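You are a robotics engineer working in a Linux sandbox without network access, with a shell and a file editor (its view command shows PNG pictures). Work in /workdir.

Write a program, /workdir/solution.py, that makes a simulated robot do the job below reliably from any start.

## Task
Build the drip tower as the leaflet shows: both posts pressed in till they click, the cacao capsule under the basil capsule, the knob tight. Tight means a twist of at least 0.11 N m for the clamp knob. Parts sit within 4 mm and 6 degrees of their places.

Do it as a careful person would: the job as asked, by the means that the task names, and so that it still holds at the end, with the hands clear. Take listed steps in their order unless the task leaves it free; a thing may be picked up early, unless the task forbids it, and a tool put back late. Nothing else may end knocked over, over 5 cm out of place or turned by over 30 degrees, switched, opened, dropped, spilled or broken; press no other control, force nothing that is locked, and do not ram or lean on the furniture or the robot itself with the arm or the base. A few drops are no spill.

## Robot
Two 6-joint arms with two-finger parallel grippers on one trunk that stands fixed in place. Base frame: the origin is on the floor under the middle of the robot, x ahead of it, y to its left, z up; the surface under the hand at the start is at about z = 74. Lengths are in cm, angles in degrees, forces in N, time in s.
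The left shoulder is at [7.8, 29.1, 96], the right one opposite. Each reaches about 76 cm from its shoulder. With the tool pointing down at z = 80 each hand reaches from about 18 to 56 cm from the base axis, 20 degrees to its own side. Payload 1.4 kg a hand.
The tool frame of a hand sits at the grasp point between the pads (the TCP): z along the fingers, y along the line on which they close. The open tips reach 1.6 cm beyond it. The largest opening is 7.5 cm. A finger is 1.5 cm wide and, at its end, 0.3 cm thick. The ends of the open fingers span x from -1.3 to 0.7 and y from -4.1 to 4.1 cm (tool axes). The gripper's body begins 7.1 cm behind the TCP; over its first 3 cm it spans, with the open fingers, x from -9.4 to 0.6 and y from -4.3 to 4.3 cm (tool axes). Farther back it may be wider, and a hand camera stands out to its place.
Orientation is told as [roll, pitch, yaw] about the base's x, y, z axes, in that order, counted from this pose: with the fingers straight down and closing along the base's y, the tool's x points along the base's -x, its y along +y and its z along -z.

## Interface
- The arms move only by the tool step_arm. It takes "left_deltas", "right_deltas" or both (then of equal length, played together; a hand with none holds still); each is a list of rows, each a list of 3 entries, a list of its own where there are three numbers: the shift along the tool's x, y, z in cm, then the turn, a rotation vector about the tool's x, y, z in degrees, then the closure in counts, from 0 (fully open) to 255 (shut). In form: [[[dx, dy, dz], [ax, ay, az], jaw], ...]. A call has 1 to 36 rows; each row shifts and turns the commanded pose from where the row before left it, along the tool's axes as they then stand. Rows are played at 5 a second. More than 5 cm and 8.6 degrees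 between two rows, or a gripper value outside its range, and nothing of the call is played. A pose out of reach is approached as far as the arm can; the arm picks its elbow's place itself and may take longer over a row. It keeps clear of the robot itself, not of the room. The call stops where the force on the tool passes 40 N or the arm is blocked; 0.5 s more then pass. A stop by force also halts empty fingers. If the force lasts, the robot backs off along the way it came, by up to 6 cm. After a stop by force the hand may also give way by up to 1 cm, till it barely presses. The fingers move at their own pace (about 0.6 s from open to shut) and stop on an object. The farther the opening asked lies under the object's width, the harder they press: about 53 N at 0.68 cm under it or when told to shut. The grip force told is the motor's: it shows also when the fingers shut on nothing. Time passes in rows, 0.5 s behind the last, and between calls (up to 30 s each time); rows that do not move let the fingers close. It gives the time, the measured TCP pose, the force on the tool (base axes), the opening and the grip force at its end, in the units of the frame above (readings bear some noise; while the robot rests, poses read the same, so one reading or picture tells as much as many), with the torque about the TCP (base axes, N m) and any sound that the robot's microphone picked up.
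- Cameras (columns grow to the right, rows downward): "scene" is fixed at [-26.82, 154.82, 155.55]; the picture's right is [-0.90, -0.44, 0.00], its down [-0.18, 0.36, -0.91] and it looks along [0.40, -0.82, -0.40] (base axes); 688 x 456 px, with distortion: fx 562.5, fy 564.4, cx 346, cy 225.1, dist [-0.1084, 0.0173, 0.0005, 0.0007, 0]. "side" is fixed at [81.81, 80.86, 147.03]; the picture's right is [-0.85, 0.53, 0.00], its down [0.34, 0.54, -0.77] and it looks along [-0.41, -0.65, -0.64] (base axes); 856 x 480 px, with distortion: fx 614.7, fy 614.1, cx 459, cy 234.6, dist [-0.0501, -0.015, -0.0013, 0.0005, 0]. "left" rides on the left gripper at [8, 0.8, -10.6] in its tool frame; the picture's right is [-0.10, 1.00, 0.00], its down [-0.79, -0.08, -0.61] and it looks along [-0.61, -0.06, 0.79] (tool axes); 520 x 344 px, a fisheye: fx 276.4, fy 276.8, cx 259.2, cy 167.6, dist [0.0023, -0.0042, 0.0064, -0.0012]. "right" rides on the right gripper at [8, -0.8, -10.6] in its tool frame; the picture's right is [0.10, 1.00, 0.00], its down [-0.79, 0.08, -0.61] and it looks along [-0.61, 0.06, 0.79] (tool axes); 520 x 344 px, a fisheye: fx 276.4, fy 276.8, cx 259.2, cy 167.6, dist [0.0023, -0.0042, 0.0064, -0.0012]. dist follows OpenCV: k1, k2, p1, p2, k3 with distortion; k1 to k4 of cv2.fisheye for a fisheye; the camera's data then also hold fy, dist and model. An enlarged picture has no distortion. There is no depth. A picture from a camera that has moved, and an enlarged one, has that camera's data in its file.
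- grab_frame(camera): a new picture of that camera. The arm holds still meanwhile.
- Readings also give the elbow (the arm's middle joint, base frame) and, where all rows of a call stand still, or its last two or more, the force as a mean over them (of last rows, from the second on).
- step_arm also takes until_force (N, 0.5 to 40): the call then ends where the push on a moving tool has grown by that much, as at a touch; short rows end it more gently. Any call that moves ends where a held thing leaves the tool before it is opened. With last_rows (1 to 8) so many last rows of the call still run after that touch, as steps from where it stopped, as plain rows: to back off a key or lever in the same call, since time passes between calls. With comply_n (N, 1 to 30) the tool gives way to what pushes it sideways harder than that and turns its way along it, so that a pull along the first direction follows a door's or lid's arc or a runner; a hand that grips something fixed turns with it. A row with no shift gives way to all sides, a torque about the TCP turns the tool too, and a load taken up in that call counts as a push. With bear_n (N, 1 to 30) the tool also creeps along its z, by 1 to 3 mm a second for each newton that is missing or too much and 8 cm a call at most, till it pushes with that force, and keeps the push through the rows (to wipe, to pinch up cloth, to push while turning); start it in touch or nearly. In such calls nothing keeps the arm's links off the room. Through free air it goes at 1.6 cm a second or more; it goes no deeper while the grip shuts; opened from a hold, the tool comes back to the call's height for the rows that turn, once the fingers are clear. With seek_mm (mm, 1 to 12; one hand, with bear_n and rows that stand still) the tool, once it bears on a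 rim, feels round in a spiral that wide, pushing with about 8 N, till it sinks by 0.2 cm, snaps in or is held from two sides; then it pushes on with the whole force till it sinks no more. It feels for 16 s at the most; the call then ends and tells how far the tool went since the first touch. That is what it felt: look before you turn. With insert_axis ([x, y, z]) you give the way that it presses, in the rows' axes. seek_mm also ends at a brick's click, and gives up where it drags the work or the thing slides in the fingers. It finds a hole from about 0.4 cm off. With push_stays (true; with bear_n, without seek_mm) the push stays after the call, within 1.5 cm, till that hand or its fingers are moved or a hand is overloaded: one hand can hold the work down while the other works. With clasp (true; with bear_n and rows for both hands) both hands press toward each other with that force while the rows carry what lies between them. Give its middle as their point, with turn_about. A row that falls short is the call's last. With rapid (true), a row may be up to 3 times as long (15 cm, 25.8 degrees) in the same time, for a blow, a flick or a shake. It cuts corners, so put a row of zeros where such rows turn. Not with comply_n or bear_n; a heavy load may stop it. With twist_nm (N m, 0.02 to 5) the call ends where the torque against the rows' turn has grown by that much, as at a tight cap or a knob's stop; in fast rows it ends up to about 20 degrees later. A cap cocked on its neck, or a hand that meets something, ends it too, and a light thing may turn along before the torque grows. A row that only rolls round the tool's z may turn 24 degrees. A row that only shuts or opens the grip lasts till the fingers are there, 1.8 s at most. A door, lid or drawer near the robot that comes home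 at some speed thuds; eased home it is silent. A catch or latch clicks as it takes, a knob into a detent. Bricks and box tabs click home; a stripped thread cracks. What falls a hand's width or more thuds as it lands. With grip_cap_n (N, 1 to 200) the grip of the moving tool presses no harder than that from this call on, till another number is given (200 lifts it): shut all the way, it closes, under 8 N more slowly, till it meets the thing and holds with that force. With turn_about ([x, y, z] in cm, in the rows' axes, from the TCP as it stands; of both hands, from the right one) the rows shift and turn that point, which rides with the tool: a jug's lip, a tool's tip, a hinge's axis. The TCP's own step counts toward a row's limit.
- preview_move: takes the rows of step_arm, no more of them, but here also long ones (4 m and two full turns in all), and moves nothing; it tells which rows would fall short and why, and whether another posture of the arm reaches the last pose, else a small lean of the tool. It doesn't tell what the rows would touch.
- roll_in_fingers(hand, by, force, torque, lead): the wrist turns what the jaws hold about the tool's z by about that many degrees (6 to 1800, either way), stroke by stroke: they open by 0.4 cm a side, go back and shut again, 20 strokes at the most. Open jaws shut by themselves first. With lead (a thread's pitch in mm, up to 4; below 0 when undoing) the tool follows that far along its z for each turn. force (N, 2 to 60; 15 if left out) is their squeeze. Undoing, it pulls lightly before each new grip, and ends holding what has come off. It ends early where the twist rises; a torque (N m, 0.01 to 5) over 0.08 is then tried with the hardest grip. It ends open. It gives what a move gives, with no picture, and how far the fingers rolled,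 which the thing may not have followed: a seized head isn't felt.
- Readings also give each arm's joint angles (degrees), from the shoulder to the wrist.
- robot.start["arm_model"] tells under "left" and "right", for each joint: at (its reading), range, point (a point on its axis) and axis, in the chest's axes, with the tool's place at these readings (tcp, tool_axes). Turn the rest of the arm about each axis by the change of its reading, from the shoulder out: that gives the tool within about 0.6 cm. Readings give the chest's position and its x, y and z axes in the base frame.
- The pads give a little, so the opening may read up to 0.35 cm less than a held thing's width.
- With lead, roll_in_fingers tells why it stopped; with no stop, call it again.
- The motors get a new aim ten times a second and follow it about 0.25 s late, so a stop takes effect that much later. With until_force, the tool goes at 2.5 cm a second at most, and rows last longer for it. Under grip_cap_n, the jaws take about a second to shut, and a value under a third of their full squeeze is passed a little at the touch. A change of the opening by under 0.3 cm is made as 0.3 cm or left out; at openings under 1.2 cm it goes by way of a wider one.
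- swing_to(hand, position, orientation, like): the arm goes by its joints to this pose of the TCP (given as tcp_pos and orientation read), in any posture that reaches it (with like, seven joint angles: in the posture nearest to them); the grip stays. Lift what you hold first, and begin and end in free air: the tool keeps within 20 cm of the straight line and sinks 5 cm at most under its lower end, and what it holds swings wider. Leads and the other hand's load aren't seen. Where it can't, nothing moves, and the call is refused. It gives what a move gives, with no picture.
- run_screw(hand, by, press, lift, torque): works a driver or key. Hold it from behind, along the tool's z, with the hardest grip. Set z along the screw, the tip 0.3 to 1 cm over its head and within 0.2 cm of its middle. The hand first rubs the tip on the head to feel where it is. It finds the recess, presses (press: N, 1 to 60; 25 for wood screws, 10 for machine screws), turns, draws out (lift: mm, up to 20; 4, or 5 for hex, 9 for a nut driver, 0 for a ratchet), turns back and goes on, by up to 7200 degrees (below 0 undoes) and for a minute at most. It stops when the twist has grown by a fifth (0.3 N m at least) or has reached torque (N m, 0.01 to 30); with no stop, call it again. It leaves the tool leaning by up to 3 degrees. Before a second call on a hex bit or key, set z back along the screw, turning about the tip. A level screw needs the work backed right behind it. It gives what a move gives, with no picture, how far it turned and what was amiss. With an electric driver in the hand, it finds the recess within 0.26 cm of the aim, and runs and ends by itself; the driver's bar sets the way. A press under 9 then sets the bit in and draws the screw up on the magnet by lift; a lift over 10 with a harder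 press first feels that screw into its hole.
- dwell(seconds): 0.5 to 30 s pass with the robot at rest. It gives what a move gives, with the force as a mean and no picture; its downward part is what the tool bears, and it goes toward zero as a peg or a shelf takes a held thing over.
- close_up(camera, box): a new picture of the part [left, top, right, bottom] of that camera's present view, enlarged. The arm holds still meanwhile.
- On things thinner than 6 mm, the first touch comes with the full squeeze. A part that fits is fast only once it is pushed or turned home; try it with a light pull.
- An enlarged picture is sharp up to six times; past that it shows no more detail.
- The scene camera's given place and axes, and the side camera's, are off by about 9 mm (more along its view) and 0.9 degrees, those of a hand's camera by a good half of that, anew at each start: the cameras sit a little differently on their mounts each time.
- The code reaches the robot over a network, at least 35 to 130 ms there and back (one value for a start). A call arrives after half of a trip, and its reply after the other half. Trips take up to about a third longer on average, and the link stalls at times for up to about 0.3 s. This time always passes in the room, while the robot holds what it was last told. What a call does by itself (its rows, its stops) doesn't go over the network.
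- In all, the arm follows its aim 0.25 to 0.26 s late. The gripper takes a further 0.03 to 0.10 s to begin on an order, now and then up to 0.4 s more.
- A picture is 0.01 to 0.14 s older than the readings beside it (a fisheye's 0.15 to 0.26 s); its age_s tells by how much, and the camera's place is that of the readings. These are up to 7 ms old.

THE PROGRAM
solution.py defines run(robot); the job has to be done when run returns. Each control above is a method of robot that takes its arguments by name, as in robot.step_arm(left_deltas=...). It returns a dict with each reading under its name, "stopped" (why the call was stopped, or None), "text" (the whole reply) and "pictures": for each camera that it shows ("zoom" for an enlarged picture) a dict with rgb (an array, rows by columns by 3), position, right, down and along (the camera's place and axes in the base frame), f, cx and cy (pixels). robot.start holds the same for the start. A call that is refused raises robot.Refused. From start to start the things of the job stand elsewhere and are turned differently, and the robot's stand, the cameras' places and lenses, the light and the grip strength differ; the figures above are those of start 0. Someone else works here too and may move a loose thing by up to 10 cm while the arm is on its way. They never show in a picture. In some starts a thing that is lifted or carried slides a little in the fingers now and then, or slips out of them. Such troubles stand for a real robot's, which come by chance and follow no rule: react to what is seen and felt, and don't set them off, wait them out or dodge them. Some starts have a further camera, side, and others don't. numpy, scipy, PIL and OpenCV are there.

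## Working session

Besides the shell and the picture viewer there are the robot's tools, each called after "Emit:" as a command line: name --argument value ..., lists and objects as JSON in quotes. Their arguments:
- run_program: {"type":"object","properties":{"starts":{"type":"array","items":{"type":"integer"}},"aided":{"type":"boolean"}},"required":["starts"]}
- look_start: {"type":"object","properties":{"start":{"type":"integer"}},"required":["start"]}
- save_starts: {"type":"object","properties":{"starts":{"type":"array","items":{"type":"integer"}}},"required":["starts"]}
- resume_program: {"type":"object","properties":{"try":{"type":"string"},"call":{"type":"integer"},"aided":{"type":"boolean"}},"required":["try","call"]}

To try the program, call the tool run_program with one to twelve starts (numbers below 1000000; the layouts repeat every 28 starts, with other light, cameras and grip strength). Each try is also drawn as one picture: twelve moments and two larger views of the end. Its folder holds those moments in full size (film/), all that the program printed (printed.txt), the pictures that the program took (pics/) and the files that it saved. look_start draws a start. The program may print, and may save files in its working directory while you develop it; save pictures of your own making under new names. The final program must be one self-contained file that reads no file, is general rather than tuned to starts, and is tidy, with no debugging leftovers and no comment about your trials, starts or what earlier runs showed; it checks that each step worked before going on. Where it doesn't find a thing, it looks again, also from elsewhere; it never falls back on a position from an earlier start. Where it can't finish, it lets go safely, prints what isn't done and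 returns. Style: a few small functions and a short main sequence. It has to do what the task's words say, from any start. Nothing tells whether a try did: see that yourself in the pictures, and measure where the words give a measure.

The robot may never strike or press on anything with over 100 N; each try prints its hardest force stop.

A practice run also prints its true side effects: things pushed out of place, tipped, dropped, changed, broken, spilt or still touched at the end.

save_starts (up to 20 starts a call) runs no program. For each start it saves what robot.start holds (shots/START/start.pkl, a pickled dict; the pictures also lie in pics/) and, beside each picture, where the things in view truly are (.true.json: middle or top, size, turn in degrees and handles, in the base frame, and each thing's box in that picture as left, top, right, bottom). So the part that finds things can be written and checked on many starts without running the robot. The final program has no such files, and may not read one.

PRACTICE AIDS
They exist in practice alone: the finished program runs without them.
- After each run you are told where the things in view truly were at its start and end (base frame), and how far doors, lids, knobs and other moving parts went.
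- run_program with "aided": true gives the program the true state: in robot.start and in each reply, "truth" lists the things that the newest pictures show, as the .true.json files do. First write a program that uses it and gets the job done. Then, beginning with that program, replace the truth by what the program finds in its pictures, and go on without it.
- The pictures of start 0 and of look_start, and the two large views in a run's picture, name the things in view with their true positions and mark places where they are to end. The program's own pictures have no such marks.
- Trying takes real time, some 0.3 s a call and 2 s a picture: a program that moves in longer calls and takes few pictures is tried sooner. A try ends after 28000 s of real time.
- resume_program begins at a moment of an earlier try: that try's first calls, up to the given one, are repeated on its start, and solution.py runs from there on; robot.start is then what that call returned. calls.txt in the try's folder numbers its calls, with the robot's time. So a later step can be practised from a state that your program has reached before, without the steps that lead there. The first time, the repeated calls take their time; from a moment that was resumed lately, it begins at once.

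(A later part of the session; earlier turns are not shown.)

```bash
cd /workdir/src; cat h_find.py i_look.py
```

```text
# ---------------------------------------------------------------- finding the things

SURVEY = [  # swing from the shoulder (outward), distance from it, height, the tool's turn beyond the swing, its tilt
    (28, 26, 96, 10, -4), (-5, 23, 94, -25, -10), (-45, 28, 96, 15, -3), (-48, 40, 100, 25, 8), (-30, 47, 100, -15, 18),
    (-22, 36, 101, 0, 14), (-8, 46, 99, 22, 15), (8, 36, 100, -15, 12), (20, 44, 100, -5, 16)]
UPPER_HALVES = (30, 0, 280, 230), (240, 0, 490, 230)
WHOLE_TABLE = (16, -64), (88, 72)
USUAL_SCORE = {FLASK: .76, GLASS: .82, RESERVOIR: .8, LID: .88, SPREADER: .9, KNOB: .9}
TINTS = {  # a ring on the part, and the range of its tint there, beyond the table's
    CACAO: (ring(1.3, 2.1), (.15, -1), (2, 2)), BASIL: (ring(1.3, 2.1), (-2, .3), (-.1, 2)),
    RESERVOIR: (ring(3.1, 3.2), (-1, .3), (2, 2))}


class TopView:
    """What several views show of level planes over a region of the table, with the known things left out."""
    CELL, BORDER = .2, 120

    def __init__(self, views, region, known=()):
        self.origin = np.array(region[0], float)
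        self.cells = (np.subtract(region[1], region[0]) / self.CELL / 8).astype(int) * 8
        self.sources, self.fields = [], {}
        for view in views:
            masks = [view.picture.mask(thing.shape.solids, inv(view.camera) @ thing.pose) for thing in known]
            self.sources.append((view.picture, view.camera, np.min([view.free] + masks, 0)))

    def place(self, row, column):
        return self.origin + self.CELL * np.array([row, column])

    def planes(self, height):
        """For each view, the plane at this height as an image (rows along x), and how much each cell counts."""
        grid = np.moveaxis(np.mgrid[3.5:self.cells[0]:8, 3.5:self.cells[1]:8], 0, -1) * self.CELL + self.origin
        points = np.dstack([grid, np.full(grid.shape[:2], TABLE + height)])
        for picture, camera, free in self.sources:
            seen = apply(inv(camera), points)
            maps = np.dstack([picture.pixels(seen), 1 / (1 + (norm(seen, axis=2) / 40) ** 6)]).astype(np.float32)
            u, v, weight = cv2.split(cv2.resize(maps, tuple(self.cells[::-1])))
            yield cv2.remap(picture.smooth, u, v, cv2.INTER_LINEAR), weight * cv2.remap(free, u, v, cv2.INTER_NEAREST)

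    def field(self, height):
        """The two layers of the views' mean edge field in the plane at this height, with an empty border."""
        if height not in self.fields:
            total, weights = 0, .05
            for image, weight in self.planes(height):
                total, weights = total + edge_field(image) * weight[..., None], weights + weight
            field = cv2.GaussianBlur(total / weights[..., None], (0, 0), .8)
            self.fields[height] = [np.pad(layer, self.BORDER) for layer in cv2.split(field)]
        return self.fields[height]

    def candidates(self, shape, count):
        """The poses on the table at which an upright shape's level edges show best."""
        level = np.abs(shape.directions[:, Z]) < .01
        yaws, stride = (np.arange(0, 360, 5), 2) if shape.symmetry < 4 else ([0], 1)
        points, directions, scores = shape.points[level][::stride], shape.directions[level][::stride], []
        for yaw in yaws:
            spots, tangents, score = apply(turn(Z, yaw), points), apply(turn(Z, yaw), directions), 0
            starts = np.round(spots[:, :2] / self.CELL).astype(int) + self.BORDER
            for (i, j), z, (a, b) in zip(starts, spots[:, Z], doubled(tangents)):
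                window = np.s_[i:i + self.cells[0]:stride, j:j + self.cells[1]:stride]
                score = score + a * self.field(round(z * 4) / 4)[0][window] - b * self.field(round(z * 4) / 4)[1][window]
            scores.append(score)
        which = np.argmax(scores, 0)
        return [shift(*self.place(stride * i, stride * j), TABLE) @ turn(Z, yaws[which[i, j]])
                for i, j in peaks(np.max(scores, 0), 11, count)]

    def busy_spots(self, count):
        """The places with the most edges, not counting long straight lines."""
        total, weights = 0, .05
        for image, weight in self.planes(2):
            field = edge_field(image, 3) * weight[..., None]
            lines = norm(cv2.GaussianBlur(field, (0, 0), 30), axis=2)
            total = total + cv2.GaussianBlur(norm(field, axis=2), (0, 0), 10) - 2 * lines
            weights = weights + cv2.blur(weight, (31, 31))
        return [self.place(i, j) for i, j in peaks(total / weights, 31, count)]


def peaks(image, size, count):
    rows, columns = np.nonzero(image == cv2.dilate(image, np.ones((size, size), np.uint8)))
    order = np.argsort(-image[rows, columns])[:count]
    return zip(rows[order], columns[order])


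def survey(arm):
    """Views of the arm's side of the table: from each free place a whole picture and two enlarged ones."""
    views = []
    for swing, distance, height, extra, tilt in SURVEY:
        place = shoulder(arm.side) @ turn(Z, swing * arm.side) @ shift(distance, 0, height - 96)
        T = place @ pointing(extra * arm.side, tilt)
        if arm.room(arm.joints_for(T), arm.scene.obstacles(arm)) > 3:
            arm.travel(T)
            views += [arm.snap(box) for box in (None, *UPPER_HALVES)]
    arm.park()
    return views


def wood_patches(view):
    """Poses for the base where a view shows a red-brown patch of about its size."""
    top = TopView([view], WHOLE_TABLE)
    image, weight = next(top.planes(2.95))
    tint = np.log(image[..., 0] + 5) - np.log(image[..., 2] + 5)
    for level in np.percentile(tint[weight > .1], 35) + [.2, .35, .5]:
        wood = cv2.morphologyEx(((tint > level) & (weight > .02)).astype(np.uint8), cv2.MORPH_OPEN, np.ones((13, 13)))
        for contour in cv2.findContours(wood, cv2.RETR_EXTERNAL, cv2.CHAIN_APPROX_SIMPLE)[0]:
            middle, sides, angle = cv2.minAreaRect(contour[..., ::-1].copy())
            short, long = np.sort(sides) * top.CELL
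            if 8 < short < 16 and 14 < long < 27:
                for yaw in np.array([0, 180]) + angle + 90 * (sides[0] < sides[1]):
                    yield shift(*top.place(*middle), TABLE) @ turn(Z, yaw)


def find_base(scene, views):
    """Looks for the base with one arm that is not calibrated yet."""
    base, fits = scene[BASE], []
    for view in views:
        for T in wood_patches(view):
            with view:
                guess, prior = inv(view.arm.camera) @ T, np.diag(spread(1.2, 2, 4, 4) ** 2)
                fit = Fit(view.picture, base.shape, guess, prior, scene.screens(view.arm, [base]))
            if fit.score > .65 and fit.count > 100 and (not base.known or abs(wrap(heading(T) - heading(base.T))) < 45):
                fits.append((fit.score ** 3 * fit.count, fit, view, T))
    if fits:
        _, fit, view, T = max(fits, key=lambda entry: entry[0])
        with view:
            if not base.known:
                base.put(T, spread(20, 0, 0, 30))
            scene.absorb(view.arm, base, fit)


def review(scene, views, things):
    """Corrects the estimate by the things in each of the views. Returns the things' mean score."""
    fits = []
    for view in views:
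        with view:
            fits += scene.watch(view.arm, view.picture, things).values()
    return mean_score(fits)


def mean_score(fits):
    return sum(fit.score * fit.count for fit in fits) / (1 + sum(fit.count for fit in fits if fit.count >= 10))


def tints(picture, pixels):
    """How much more red than green, and green than blue, the pixels are."""
    return -np.diff(np.log(picture.sample(pixels[None])[0] + 8), axis=1)


def table_tint(views):
    points = np.moveaxis(np.mgrid[30:60:2, -45:55:2, TABLE:TABLE + 1], 0, -1).reshape(-1, 3)
    samples = []
    for view in views:
        pixels = view.picture.pixels(apply(inv(view.camera), points))
        samples.append(tints(view.picture, pixels)[view.picture.shows(pixels) & (pixels[:, Y] < 120)])
    return np.median(np.vstack(samples), 0)


def right_colour(views, thing):
    patch, low, high = TINTS.get(thing.name, (ring(1, 0), -9, 9))
    points = apply(thing.pose, patch)
    tint = np.array([tints(v.picture, v.picture.pixels(apply(inv(v.camera), points))) - v.arm.grey for v in views])
    return ((tint > low) & (tint < high)).all(2).mean() > .2 or lean(thing.pose) > 45


def best_views(views, shape, T, count):
    """The views that show a shape at T largest and with little of it behind the fingers."""
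    worth = []
    for view in views:
        points = apply(inv(view.camera) @ T, shape.skin)
        pixels = view.picture.pixels(points)
        column, row = pixels[view.picture.shows(pixels)].astype(int).T
        worth.append((view.free[row, column].sum() / len(points)) ** 2 * view.picture.focal[0] ** .5 / norm(points[0]))
    return [views[i] for i in np.argsort(worth)[::-1][:count] if worth[i] > .25 * max(worth)]


def suppose(scene, thing, T):
    """Takes a thing to rest on the table at about T; a rack with the parts still missing. Returns them all."""
    thing.put(T, spread(.3, .02, .2, 3) if lean(T) < 3 else spread(.4, .15, 3, 6))
    parts = [scene[name] for name in RACKED.get(thing.name, ()) if not scene[name].known]
    for part in parts:
        part.put(T @ RACKED[thing.name][part.name], spread(.1, .05, 1, 2), like=thing)
    return [thing] + parts


def judge(scene, views, thing, T):
    """How well the views together bear out that the thing is at about T; 1 is as well as usual."""
    views, usual = best_views(views, thing.shape, T, 4), USUAL_SCORE.get(thing.name, .95)
    if not views or overlaps(scene, thing, T):
        return 0
    with scene.belief.trial():
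        group = suppose(scene, thing, T)
        if review(scene, views, group) < .7 * usual or not right_colour(views, thing):
            return 0
        return review(scene, views, group) / usual - .1 * (lean(T) > 170)


def overlaps(scene, thing, T):
    others, middle = scene.known([thing]), apply(T, thing.shape.bounds[0])
    if any(norm((apply(other.pose, solid.middle) - middle)[:2]) < 2 for other in others for solid in other.shape.solids):
        return True
    return clearance(as_balls(apply(T, thing.shape.skin)), [(other.shape, other.pose) for other in others], False) < -.45


def accept_best(scene, views, guesses, least):
    """Of guesses (thing and pose), takes the convincing ones, best first."""
    scores = [judge(scene, views, thing, T) for thing, T in guesses]
    for i in np.argsort(scores)[::-1]:
        thing, T = guesses[i]
        if scores[i] > least and not thing.known and not overlaps(scene, thing, T):
            review(scene, best_views(views, thing.shape, T, 6), suppose(scene, thing, T))


def resting_poses(shape):
    """The ways in which a shape can rest on the table, with its middle over the origin."""
    hull = ConvexHull(shape.skin[:, ::2])
    faces = norm(np.diff(hull.points[hull.simplices], axis=1)[:, 0], axis=1)
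    leans = np.degrees(np.arctan2(hull.equations[:, 0], -hull.equations[:, 1]))[faces > 1.2].round()
    for T in turn(Y, np.unique(np.abs(np.r_[0, leans]))):
        T = shift(*-apply(T, shape.bounds[0])[:2], -apply(T, shape.skin)[:, Z].min()) @ T
        yield from turn(Z, np.arange(0, 360, 360 if abs(lean(T) - 90) > 85 and shape.symmetry > 4 else 15)) @ T


def spot_guesses(scene, views, thing, spots):
    """The poses in which the thing fits best near the spots."""
    fits = []
    for spot in spots:
        for view in best_views(views, thing.shape, shift(*spot, TABLE), 1):
            with scene.belief.trial(), view:
                for T in resting_poses(thing.shape):
                    thing.put(shift(*spot, TABLE) @ T, spread(1.2, .1, 2 * (lean(T) > 1), 7))
                    fit = scene.fit(view.arm, view.picture, thing)
                    fits.append((fit.score * (fit.count > 30) + .1 * (lean(T) < 1), view.arm.camera @ fit.T))
    return [(thing, T) for _, T in sorted(fits, key=lambda entry: -entry[0])[:12]]


def upright_guesses(top, things):
    return [(thing, T @ flip) for thing in things if not thing.known for T in top.candidates(thing.shape, 8)
            for flip in turn(Z, [0, 180][:1 + (thing.name == POST_RACK)])]


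def find(scene, views, things, region):
    """Looks for the things in a region of the views: upright first, then fallen over."""
    whole = [view for view in views if view.picture.fisheye is not None]
    for least in (.93, .87):
        accept_best(scene, views, upright_guesses(TopView(whole, region, scene.known()), things), least)
    for thing in things:
        if not thing.known:
            top = TopView(whole, region, scene.known())
            spots = top.busy_spots(int(top.cells.prod() ** .5 / 30))
            accept_best(scene, views, upright_guesses(top, [thing]) + spot_guesses(scene, views, thing, spots), .82)


def learn_scene(scene, views):
    """Calibrates both arms on the base, ties the frame of the room to it, and finds all other things."""
    for arm in scene.arms:
        own = [view for view in views if view.arm is arm and view.picture.fisheye is not None]
        for view in own[:2]:
            with view:
                scene.watch_fingers(arm, view.picture)
        find_base(scene, own)
        arm.grey = table_tint(own)
    if scene[BASE].known:
        review(scene, [view for view in views if view.picture.fisheye is not None] * 2, [scene[BASE]])
        scene.belief.update(lambda: (np.zeros(6), scene[BASE].slopes()), 1e-6 * np.eye(6))
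        racked = [name for parts in RACKED.values() for name in parts]
        find(scene, views, [t for t in scene.things.values() if not t.known and t.name not in racked], WHOLE_TABLE)
        review(scene, views, scene.known())


# ---------------------------------------------------------------- close looks

class Lost(Trouble):
    """A thing is not where it was seen last."""

    def __init__(self, thing):
        super().__init__(f'the {thing.name} is not where it was')
        self.thing = thing


def zoom(arm, point, radius):
    """A view enlarged to a ball round the point."""
    seen = apply(inv(arm.camera), point)
    centre = arm.lens.pixels(seen)
    half = np.clip(1.15 * radius / norm(seen) * arm.lens.focal[0], 55, 170)
    centre = centre.clip(half + 1, arm.lens.size - half - 1)
    return arm.snap(np.r_[centre - half, centre + half])


def look(arm, point, radius, first=()):
    """Corrects the estimate by a close look round the point, beginning with the things in first. Returns the fits."""
    near = [thing for thing in arm.scene.known(first) if norm(thing.middle - point) < radius + thing.shape.bounds[1] + 3]
    return arm.scene.watch(arm, zoom(arm, point, radius).picture, [*first, *near])


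def is_seen(thing, fit):
    return fit.score > .72 * USUAL_SCORE.get(thing.name, .95)


def viewpoint(arm, point, things, avoid=(), tilt=35):
    """A free pose from which the arm sees the things round the point, across the lines of sight in avoid."""
    scene = arm.scene
    azimuths, tilts, distances = (a.ravel() for a in np.meshgrid(np.arange(-150, 151, 10), np.arange(-5, 66, 10), (9, 13, 19)))
    tools = shift(*point) @ pointing(azimuths, tilts) @ shift(z=-distances)
    q, eyes = arm.joints_for(tools), apply(tools, arm.mount.T[None, :3, 3])[:, 0]
    sights = (point - eyes) / norm(point - eyes, axis=1, keepdims=True)
    costs = ((tilts - tilt) / 30) ** 2 + distances / 10 + norm((q - arm.q) * TRAVEL, axis=1) / 100
    costs += sum(3 * (sights @ line / norm(line)) ** 4 for line in avoid)
    usable = np.flatnonzero(joint_room(q) > 6)
    usable = usable[arm.room(q[usable], scene.obstacles(arm)) > 3]
    if not len(usable):
        raise Trouble(f'the {arm.name} arm finds no place to look from')
    usable = usable[np.argsort(costs[usable])[:40]]
    screens = [(shape, T, -.05) for shape, T in scene.obstacles(arm)]
    for thing in things:
        points = apply(thing.pose, thing.shape.points)
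        points = points[np.argsort(norm(points - point, axis=1))[:50]]
        costs[usable] += [4 * hidden(points, eye, screens).mean() for eye in eyes[usable]]
    return tools[usable[np.argmin(costs[usable])]]


def nearest_arm(scene, point):
    return min(scene.arms, key=lambda arm: bool(arm.held) * 100 + norm(arm.root.T[:2, 3] - point[:2]))


def views_round(arm, point, radius):
    """Whole and enlarged views of the table round a point, from three places."""
    views, sights = [], []
    for _ in range(3):
        arm.travel(viewpoint(arm, point + [0, 0, 5], [], sights, tilt=10))
        views += [arm.snap(), zoom(arm, point, radius)]
        sights.append(point - arm.camera[:3, 3])
    return views


def check_neighbours(scene, views):
    """Forgets the loose things that no longer show where the views should show them."""
    for thing in scene.known(scene.built):
        clear = [v for v in best_views(views, thing.shape, thing.pose, 3) if norm(v.camera[:3, 3] - thing.middle) < 40]
        fits = []
        for view in clear:
            with view:
                fits.append(scene.fit(view.arm, view.picture, thing))
        fits = [fit for fit in fits if fit.count > .3 * len(thing.shape.points)]
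        if fits and not thing.holder and not any(is_seen(thing, fit) for fit in fits):
            thing.known = False


def search(scene, thing):
    """Finds a lost thing again: round its last place first, then all over the table."""
    point = np.r_[thing.middle[:2], TABLE + 2]
    thing.put(thing.pose, np.zeros(6))
    rack = next((scene[name] for name, parts in RACKED.items() if thing.name in parts), None)
    thing.known, arm = False, nearest_arm(scene, point)
    arm.other.park()
    arm.opening = FULL_OPENING
    views = views_round(arm, point, 12)
    for region in ((point[:2] - 15, point[:2] + 15), WHOLE_TABLE):
        if region is WHOLE_TABLE:
            arm.park()
            views = [view for arm in scene.arms if not arm.held for view in survey(arm)]
        check_neighbours(scene, views)
        if rack and rack.known:
            accept_best(scene, views, [(thing, rack.pose @ RACKED[rack.name][thing.name])], .85)
        find(scene, views, [t for t in scene.things.values() if not t.known], region)
        if thing.known:
            return
    raise Trouble(f'the {thing.name} cannot be found')
```

```bash
cd /workdir/src; cat j_grasp.py k_handle.py l_base.py m_build.py z_main.py
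```

```text
# ---------------------------------------------------------------- choosing grasps

def grip(z, width, x=0, azimuth=0, out=0):
    """Where the pads meet a part and how wide it is there; the part's z stays in the hand's middle plane."""
    return shift(x, 0, z) @ turn(Z, azimuth) @ shift(y=out), width


def arm_grips(neck):
    return [grip(.8, 1.8, neck, azimuth) for azimuth in (0, 180)] + [grip(.9, 3.18, 0, azimuth) for azimuth in (90, -90)]


def ring_grips(radius):
    return [grip(.8, .75, ARM_REACH, azimuth, out) for azimuth in range(0, 360, 20) for out in (radius, -radius)
            if out * np.sin(azimuth * DEG) < 2]


GRIPS = {  # the squeeze and the grips
    FLASK: (20, [grip(2.7, 5.58), grip(6.1, 3.0)]), FUNNEL: (15, [grip(2.5, 4.8)]), GLASS: (20, [grip(5.3, 4.86)]),
    RESERVOIR: (20, [grip(5.2, 5.46), grip(6.2, 5.46)]), FILTER: (25, [grip(6.6, .58)]), CACAO: (15, [grip(1.7, 4.32)]),
    BASIL: (15, [grip(1.7, 4.32)]), SPREADER: (20, [grip(1.05, 5.12)]), LID: (20, [grip(1.05, 5.76)]),
    KNOB: (25, [grip(1.8, 3.1)]), NEEDLE: (20, [grip(7.4, 1.71)]), SMALL_ARM: (60, arm_grips(3.5)),
    LARGE_ARM: (60, arm_grips(3.4)), LONG_POST: (60, [grip(z, 2.79) for z in (7, 9.5, 12)]),
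    SHORT_POST: (60, [grip(z, 2.79) for z in (6, 8.5)])}
ROUGH_GRIPS = {SMALL_ARM: ring_grips(3.09), LARGE_ARM: ring_grips(3.38)}  # good enough for a move on the table
TILTS = np.r_[-10:60:5, 60:121:10]
STAND_OFF = 7
Grasp = namedtuple('Grasp', 'cost arm T width')  # T is the tool's pose in the part's frame


def alike(shape):
    """The turns that leave a shape as it is."""
    return turn(Z, np.arange(shape.symmetry) * 360 / shape.symmetry)


def opening_for(width):
    return min(max(width + 1.7, 2.6), FULL_OPENING)


def grasp_costs(arm, thing, P, grasps, width, rise, obstacles):
    """How awkward it is to take or leave the thing at P with each of the grasps; inf where it can't be done."""
    tools = P @ grasps
    q = arm.joints_for(np.array([tools, tools @ shift(z=-3), tools @ shift(z=-STAND_OFF), shift(z=rise) @ tools]))
    room, costs = joint_room(q).min(0), np.full(grasps.shape[:-2], np.inf)
    usable = room > 4
    if usable.any():
        q = q[:, usable]
        balls = arm.balls(q, opening_for(width))
        gaps = np.minimum(clearance(balls, obstacles, False).min(0), 2 * clearance(balls[:3], [(thing.shape, P)], False).min(0))
        over_table = balls[0, ..., Z] - balls[0, ..., 3] - TABLE - .7 * (balls[0, ..., 3] > 0)
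        free = (gaps > .15) & (over_table.min(-1) > .05)
        costs[usable] = np.where(free, .5 / np.maximum(gaps, .1) + 12 / room[usable] + ((q[0, :, 4] - 90) / 50) ** 2
                                 + (q[0, :, 5] / 100) ** 2 + ((180 - lean(tools[usable]) - 15) / 35) ** 2, np.inf)
    return costs


def rise_from(scene, thing):
    """How far the thing has to be lifted to come free."""
    others = scene.furniture([thing])
    heights = np.arange(2, 13)
    free = clearance(carry(shift(z=heights) @ thing.pose, as_balls(thing.shape.skin)), others) > 1
    return heights[free.argmax()]


def ways_to_take(scene, thing, grips, obstacles):
    """The grasps by which the thing can be taken: the best one for each arm, grip and tilt."""
    ways, rise = [], rise_from(scene, thing)
    for arm, (place, width) in itertools.product(scene.arms, grips):
        grasps = alike(thing.shape) @ place @ pointing(0, TILTS[:, None]) @ inv(PAD)
        costs = grasp_costs(arm, thing, thing.pose, grasps, width, rise, obstacles)
        ways += [Grasp(row.min(), arm, T[row.argmin()], width) for row, T in zip(costs, grasps) if row.min() < np.inf]
    return sorted(ways, key=lambda way: way.cost)


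def plan_transfer(scene, thing, ways, P, rise):
    """Of the ways to take the thing, the best one by which it can also be left at P, coming from rise above."""
    best, obstacles = Grasp(np.inf, None, None, 0), scene.furniture([thing])
    for way in ways:
        if way.cost < best.cost:
            cost = way.cost + grasp_costs(way.arm, thing, P, alike(thing.shape) @ way.T, way.width, rise, obstacles).min()
            best = min(best, way._replace(cost=cost), key=lambda plan: plan.cost)
    return best if best.arm else None


def best_turn(arm, thing, P, rise):
    """Of the turns that leave the held thing as it is, the one that suits the hand best at P."""
    turns = alike(thing.shape)
    costs = grasp_costs(arm, thing, P, turns @ inv(thing.T), arm.width, rise, arm.scene.furniture())
    if not np.isfinite(costs).any():
        raise Trouble(f'the {thing.name} cannot be set down as it is held')
    return turns[costs.argmin()]


def rest_places(scene, thing, keep_out):
    """Poses on free parts of the table, best first: near, roomy, upright, and turned the way the tower needs."""
    spots = shift(*np.mgrid[34:53:3, -44:47:3].reshape(2, -1), TABLE)
    ways = [(abs(yaw) / 15, turn(Z, 180 + yaw)) for yaw in (range(-135, 136, 15) if thing.shape.symmetry == 1 else [0])]
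    if lean(thing.pose) > 10:
        ways += [(6 + abs(yaw) / 15, turn(Z, 180 + yaw) @ turn(Y, lean(thing.pose))) for yaw in range(-120, 121, 30)]
    places = []
    for cost, way in ways:
        poses = spots @ shift(*-apply(way, thing.shape.bounds[0])[:2], -apply(way, thing.shape.skin)[:, Z].min()) @ way
        balls = carry(poses, np.c_[thing.shape.skin, np.full(len(thing.shape.skin), 2)])
        gaps = 2 + clearance(balls, scene.furniture([thing]) + keep_out, False)
        radii = np.min([norm(spots[:, :2, 3] - arm.root.T[:2, 3], axis=1) for arm in scene.arms], 0)
        costs = cost + 12 / np.maximum(gaps, .1) + norm(spots[:, :3, 3] - thing.middle, axis=1) / 15 + np.abs(radii - 38) / 8
        costs += 20 * (balls[..., X].min(1) < 29)
        places += [(costs[i], poses[i]) for i in np.argsort(costs)[:25] if gaps[i] > 2]
    return [P for _, P in sorted(places, key=lambda place: place[0])]


# ---------------------------------------------------------------- taking and leaving a part

SLIP = spread(.15, .15, 2, 2)


def sight(arm, thing, sigma):
    """A close look at a thing that may have moved by about sigma."""
    radius = thing.shape.bounds[1] + 1.5
    thing.shake(sigma)
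    if not is_seen(thing, look(arm, thing.middle, radius, [thing])[thing]):
        thing.shake(4 * sigma)
        if not is_seen(thing, look(arm, thing.middle, radius + 2, [thing])[thing]):
            raise Lost(thing)


def take(thing, grasp):
    """Picks the thing up and lifts it free."""
    arm, scene = grasp.arm, grasp.arm.scene
    arm.other.park()
    arm.opening, rise = opening_for(grasp.width), rise_from(scene, thing)
    arm.travel(thing.pose @ grasp.T @ shift(z=-STAND_OFF))
    sight(arm, thing, spread(.15, .02, .3, 2) if lean(thing.pose) < 4 else SLIP)
    arm.aim(thing.pose @ grasp.T @ shift(z=-2.5), 1.5)
    sight(arm, thing, spread(.03, .01, .1, .3))
    arm.slide(thing.pose @ grasp.T, .6)
    arm.set_opening(0, grip_cap_n=GRIPS[thing.name][0])
    if not -.5 < arm.width - grasp.width < .35:
        let_go(arm, grasp.width)
        raise Lost(thing)
    thing.put(thing.pose, spread(.1, .05, 1, 1.5), like=thing, holder=arm)
    arm.slide(shift(z=rise) @ arm.pose, .7)
    sight(arm, thing, SLIP / 2)


def let_go(arm, width):
    """Opens the hand and draws it back."""
    arm.relax()
    if thing := arm.held:
        thing.put(thing.pose, spread(.06, .06, .7, .7), like=thing)
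    arm.set_opening(opening_for(width))
    arm.slide(arm.pose @ shift(z=-STAND_OFF))


def lower(arm, thing, P, height, until=-.3):
    """Lowers the held thing along the z of P, from height above P. Returns how far above P it came to rest."""
    tip = thing.T[:3, 3]
    for step in itertools.count():
        height = max(height - (.25 if step < 5 or height < .8 else .6), until)
        T = P @ shift(z=height) @ inv(thing.T)
        arm.slide(T, .3)
        reached = (inv(P) @ thing.pose)[Z, 3]
        if reached > height + .3 or height == until:
            return reached
        if step < 4:
            arm.correct(T, tip, (1, 1, 0))


def put_down(arm, thing, P):
    """Sets the held thing on the table at P."""
    P = P @ best_turn(arm, thing, P, 3)
    arm.travel(shift(z=3) @ P @ inv(thing.T))
    sight(arm, thing, SLIP)
    arm.aim(shift(z=.6) @ P @ inv(thing.T), .6)
    for height in np.arange(.3, -.9, -.25):
        arm.slide(shift(z=height) @ P @ inv(thing.T), .3)
        if thing.pose[Z, 3] > P[Z, 3] + height + .2:
            break
    let_go(arm, arm.width)
    sight(arm, thing, SLIP)


def set_aside(scene, thing, keep_out=()):
    """Moves a loose thing to a free and handy place on the table, or else a neighbour that is in the way."""
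    grips = GRIPS[thing.name][1] + ROUGH_GRIPS.get(thing.name, [])
    ways = ways_to_take(scene, thing, grips, scene.furniture([thing]))
    for P in rest_places(scene, thing, list(keep_out))[:200] if ways else ():
        if grasp := plan_transfer(scene, thing, ways, P, 3):
            take(thing, grasp)
            return put_down(grasp.arm, thing, P)
    for other in sorted(scene.loose([thing]), key=lambda other: norm(other.middle - thing.middle))[:3]:
        if len(ways_to_take(scene, thing, grips, scene.furniture([thing, other]))) > len(ways):
            return set_aside(scene, other, [*keep_out, (Shape().solid(ring(9, -5), ring(9, 5)), shift(*thing.middle))])
    raise Trouble(f'the {thing.name} cannot be taken from where it is')


# ---------------------------------------------------------------- drawing the base into the reach of both arms

BASE_GOAL = np.array([39, -4, 180])
RECESS_FLOOR = shift(RECESS_X, 0, 2.4)
TIP = shift(.1, 0, 1.45)


def flat_pose(place):
    return shift(place[..., 0], place[..., 1], TABLE) @ turn(Z, place[..., 2])


def base_gaps(places, thing):
    """How near the base comes to the thing at each of its places (x, y, yaw)."""
    points = apply(thing.pose, thing.shape.skin)
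    local = apply(inv(flat_pose(places)), points[points[:, Z] < TABLE + 8][::2])
    return norm((np.abs(local[..., :2]) - [10, 5.8]).clip(0), axis=-1).min(-1)


def plan_drag(scene):
    """A way for the base (rows of x, y, yaw) that passes the racks, and the loose things that are in that way."""
    base, random = scene[BASE], np.random.default_rng(0)
    start = np.r_[base.pose[:2, 3], 180 + wrap(heading(base.pose) - 180)]
    offsets = random.uniform(-1, 1, (1500, 3)) * [2.5, 4, 12]
    goals = BASE_GOAL + offsets
    vias = start + (goals - start) * random.uniform(-.2, 1.2, (1500, 3)).clip(0, 1) + random.normal(0, 1, (1500, 3)) * [3, 5, 0]
    vias[:, 0] = vias[:, 0].clip(34, max(start[0], 45))
    ways = np.concatenate([np.linspace(start, vias, 10, False), np.linspace(vias, goals, 10)]).swapaxes(0, 1)
    costs = norm(np.diff(ways, axis=1) * [1, 1, .2], axis=2).sum(1) / 25 + norm(offsets / [2.5, 4, 12], axis=1) / 2
    blocks = {}
    for thing in scene.known([base]):
        gaps = base_gaps(ways, thing)
        need = np.minimum(np.linspace(gaps[0, 0] - .3, gaps[0, 0] + 6, 20), np.r_[[2] * 19, 3])
        blocks[thing] = (gaps < need).any(1)
        costs += blocks[thing] * (100 if thing not in scene.loose() else 2 if thing.name == RESERVOIR else 1)
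    best = costs.argmin()
    if costs[best] > 100:
        raise Trouble('there is no free way for the base')
    return ways[best], [thing for thing in blocks if blocks[thing][best]]


def fine(way):
    """The way in steps of at most 1 cm or 4 degrees."""
    along = np.r_[0, norm(np.diff(way, axis=0) * [1, 1, .25], axis=1).cumsum()]
    return np.array([np.interp(np.linspace(0, along[-1], int(along[-1]) + 2), along, c) for c in way.T]).T


def plan_stroke(scene, way):
    """The arm, and its pose in the base's frame, that can follow most of the way; and for how many steps."""
    azimuths, tilts = (a.ravel() for a in np.meshgrid(np.arange(0, 360, 10), np.arange(0, 66, 5)))
    holds = RECESS_FLOOR @ pointing(azimuths, tilts) @ inv(TIP)
    holds = shift(z=.6 * np.sin(tilts * DEG)) @ holds
    plans = []
    for arm in scene.arms:
        q = arm.joints_for(np.concatenate([flat_pose(way[:1])[:, None] @ holds @ shift(z=-5), flat_pose(way)[:, None] @ holds]))
        usable = np.minimum.accumulate(joint_room(q) > 10)
        usable[usable] = clearance(arm.balls(q[usable], 5.4), scene.furniture([scene[BASE]])) > 1.5
        counts = np.minimum.accumulate(usable).sum(0) - 1
        worth = np.minimum(counts, 25) / (1 + (tilts / 25) ** 2) * (counts >= min(4, len(way)))
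        plans.append((worth.max(), arm, holds[worth.argmax()], counts[worth.argmax()]))
    worth, *plan = max(plans, key=lambda plan: plan[0])
    if worth <= 0:
        raise Trouble('the base cannot be reached')
    return plan


def drag(arm, base, hold, way):
    """Spreads the fingers in the base's recess and draws the base along the way, bearing down on it."""
    down = np.array([0, 0, -7, 0, 0, 0.])
    arm.other.park()
    arm.opening = 4
    arm.travel(base.pose @ hold @ shift(z=-5))
    sight(arm, base, spread(.15, 0, 0, 1))
    arm.aim(shift(z=1.2) @ base.pose @ hold)
    arm.slide(base.pose @ hold, .3)
    arm.push(base.pose @ hold, down / 2, .3)
    arm.set_opening(FULL_OPENING, grip_cap_n=200)
    base.put(base.pose, spread(.1, 0, 0, 1), like=base, holder=arm)
    effort, height = down, arm.pose[Z, 3]
    for place in [*way[1:], way[-1], way[-1]]:
        if arm.width > 6.2 or norm(effort[:2]) > 28:
            break
        T = flat_pose(place) @ inv(base.T)
        arm.push(T, effort)
        effort = (.3 * effort + .7 * arm.effort) * [1, 1, 0, 1, 1, 1] + down
    arm.push(arm.pose, down / 2)
    base.put(flat_pose(np.r_[base.pose[:2, 3], heading(base.pose)]), spread(1, 0, 0, 6))
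    arm.set_opening(4)
    arm.relax()
    arm.slide(arm.pose @ shift(z=-STAND_OFF))
    sight(arm, base, spread(.3, 0, 0, 2))


def base_is_near(scene):
    T = scene[BASE].pose
    return (np.abs(np.r_[T[:2, 3] - BASE_GOAL[:2], wrap(heading(T) - BASE_GOAL[2])]) < [4, 6, 17]).all()


def bring_base_nearer(scene):
    """One move toward having the base in place: a thing out of its way, or a stroke."""
    way, blockers = plan_drag(scene)
    if blockers:
        swept = [(SHAPES[BASE], T) for T in flat_pose(way[::-2])]
        return set_aside(scene, min(blockers, key=lambda thing: thing.middle[X]), swept)
    arm, hold, count = plan_stroke(scene, fine(way))
    drag(arm, scene[BASE], hold, fine(way)[:count])


# ---------------------------------------------------------------- building the tower

Step = namedtuple('Step', 'name support x z entry release')  # entry: how far over its seat the part begins to go in
LEAFLET = [
    Step(FLASK, BASE, RECESS_X, 2.4, .55, 0), Step(FUNNEL, FLASK, 0, 5.5, 1.0, 0),
    Step(LONG_POST, BASE, SOCKET_X, .85, 2.1, 0), Step(SMALL_ARM, LONG_POST, 0, 13.57, 1.65, 0),
    Step(SHORT_POST, LONG_POST, 0, 13.08, 2.1, 0), Step(GLASS, SMALL_ARM, ARM_REACH, -2.11, 3.1, 0),
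    Step(FILTER, GLASS, 0, 1.2, 5.6, 0), Step(CACAO, FILTER, 0, .43, 6.85, 4.4), Step(BASIL, FILTER, 0, 2.55, 4.7, 2.3),
    Step(SPREADER, GLASS, 0, 6.28, 2.2, 0), Step(LARGE_ARM, SHORT_POST, 0, 10.33, 2.8, 0),
    Step(KNOB, SHORT_POST, 0, 11.88, 1.25, 0), Step(RESERVOIR, LARGE_ARM, ARM_REACH, -1.91, 2.9, 0),
    Step(LID, RESERVOIR, 0, 6.73, .6, 0), Step(NEEDLE, LID, 0, -4.99, 6.5, 0)]
HOVER = .45


def seat(scene, step):
    """Where the part belongs: on its support, and turned as the base is."""
    support = scene[step.support]
    if support.shape.symmetry > 4:
        return support.pose @ turn(Z, heading(scene[BASE].pose) - heading(support.pose)) @ shift(step.x, 0, step.z)
    turns = support.pose @ alike(support.shape)
    return turns[np.abs(wrap(heading(turns) - heading(scene[BASE].pose))).argmin()] @ shift(step.x, 0, step.z)


def mouth(scene, step):
    return (seat(scene, step) @ shift(z=step.entry))[:3, 3]


def look_from_both_sides(scene, step, point):
    """Returns whether the part showed."""
    thing = scene[step.name]
    fits = [look(arm, point, 5, [scene[step.support], thing])[thing] for arm in scene.arms]
    return any(is_seen(thing, fit) for fit in fits)


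def line_up(arm, step, spin, offset):
    """Brings the held part right over its seat, by looking from both sides."""
    scene, thing, doubt = arm.scene, arm.held, SLIP
    for _ in range(5):
        thing.shake(doubt)
        seen = look_from_both_sides(scene, step, mouth(scene, step) + [0, 0, 1])
        if not seen and doubt[0] > SLIP[0]:
            raise Lost(thing)
        doubt = SLIP / 6 if seen else 4 * SLIP
        P = seat(scene, step) @ shift(*offset, step.entry + HOVER) @ spin
        miss = between(thing.pose, P)
        if seen and norm(miss[:2]) < .05 and abs(miss[Z]) < .15 and norm(miss[3:]) < 1.2 * DEG:
            return
        if seen:
            arm.settle(P @ inv(thing.T), thing.T[:3, 3])


def insert(arm, step):
    """Sets the held part into its seat; where it catches on the rim, lifts it and tries a little aside."""
    scene, thing = arm.scene, arm.held
    spin = best_turn(arm, thing, seat(scene, step) @ shift(z=step.release), step.entry - step.release + 2)
    arm.travel(seat(scene, step) @ shift(z=step.entry + 1.5) @ spin @ inv(thing.T))
    point = mouth(scene, step)
    arm.other.opening = FULL_OPENING
    arm.other.travel(viewpoint(arm.other, point, [thing, scene[step.support]], [point - arm.camera[:3, 3]]))
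    for offset in [(0, 0), (0, 0), (.08, 0), (-.08, 0), (0, .08), (0, -.08)]:
        line_up(arm, step, spin, offset)
        P = seat(scene, step) @ shift(*offset, step.release) @ spin
        left = lower(arm, thing, P, step.entry + HOVER - step.release, 0 if step.release else -.4)
        if left < FIRM.get(step.name, .3):
            return P
        arm.slide(P @ shift(z=step.entry + HOVER - step.release) @ inv(thing.T), .5)
    raise Trouble(f'the {thing.name} does not go in')


FIRM = {LONG_POST: 1.5, SHORT_POST: 1.5, KNOB: 1.5}


def press_home(arm, P):
    """Presses the held post down, harder and harder, till it clicks."""
    for force in range(8, 50, 4):
        thing = arm.held
        reply = arm.push(P @ shift(z=(inv(P) @ thing.pose)[Z, 3]) @ inv(thing.T), np.array([0, 0, -force, 0, 0, 0]), .5)
        if 'click' in reply['text']:
            return
    raise Trouble('the post does not click')


def screw_tight(arm, P):
    pass


def check_seated(scene, step):
    thing = scene[step.name]
    thing.put(seat(scene, step) if step.release else thing.pose, spread(.1, .2, 1.5, 1.5), like=thing)
    seen = look_from_both_sides(scene, step, thing.middle)
    miss = inv(seat(scene, step)) @ thing.pose
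    if not seen:
        raise Lost(thing)
    if norm(miss[:3, 3]) > .4 or lean(miss) > 5:
        raise Trouble(f'the {thing.name} does not sit right')


def build_in(scene, step):
    """One move toward having the part in its seat: a new grip by way of the table, or the step itself."""
    thing = scene[step.name]
    ways = ways_to_take(scene, thing, GRIPS[step.name][1], scene.furniture([thing]))
    grasp = plan_transfer(scene, thing, ways, seat(scene, step) @ shift(z=step.release), step.entry - step.release + 2)
    if not grasp:
        return set_aside(scene, thing)
    take(thing, grasp)
    P = insert(grasp.arm, step)
    if step.name in (LONG_POST, SHORT_POST):
        press_home(grasp.arm, P)
    if step.name == KNOB:
        screw_tight(grasp.arm, P)
    let_go(grasp.arm, grasp.width)
    check_seated(scene, step)
    scene.built.append(thing)


# ---------------------------------------------------------------- the job

def persist(scene, done, move, tries):
    """Repeats a move till done() holds, finding again whatever gets lost on the way."""
    for _ in range(tries):
        if done():
            return
        try:
            move()
        except Lost as lost:
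            search(scene, lost.thing)
    if not done():
        raise Trouble('it took too many tries')


def explore(scene):
    for arm in scene.arms:
        arm.park()
    learn_scene(scene, [view for arm in scene.arms for view in survey(arm)])


def build(scene):
    persist(scene, lambda: base_is_near(scene), lambda: bring_base_nearer(scene), 20)
    for step in LEAFLET:
        persist(scene, lambda: scene[step.name] in scene.built, lambda: build_in(scene, step), 6)
    for arm in scene.arms:
        arm.park()


def run(robot):
    scene = Scene()
    for name in ('left', 'right'):
        Arm(robot, scene, name)
    explore(scene)
    build(scene)
```

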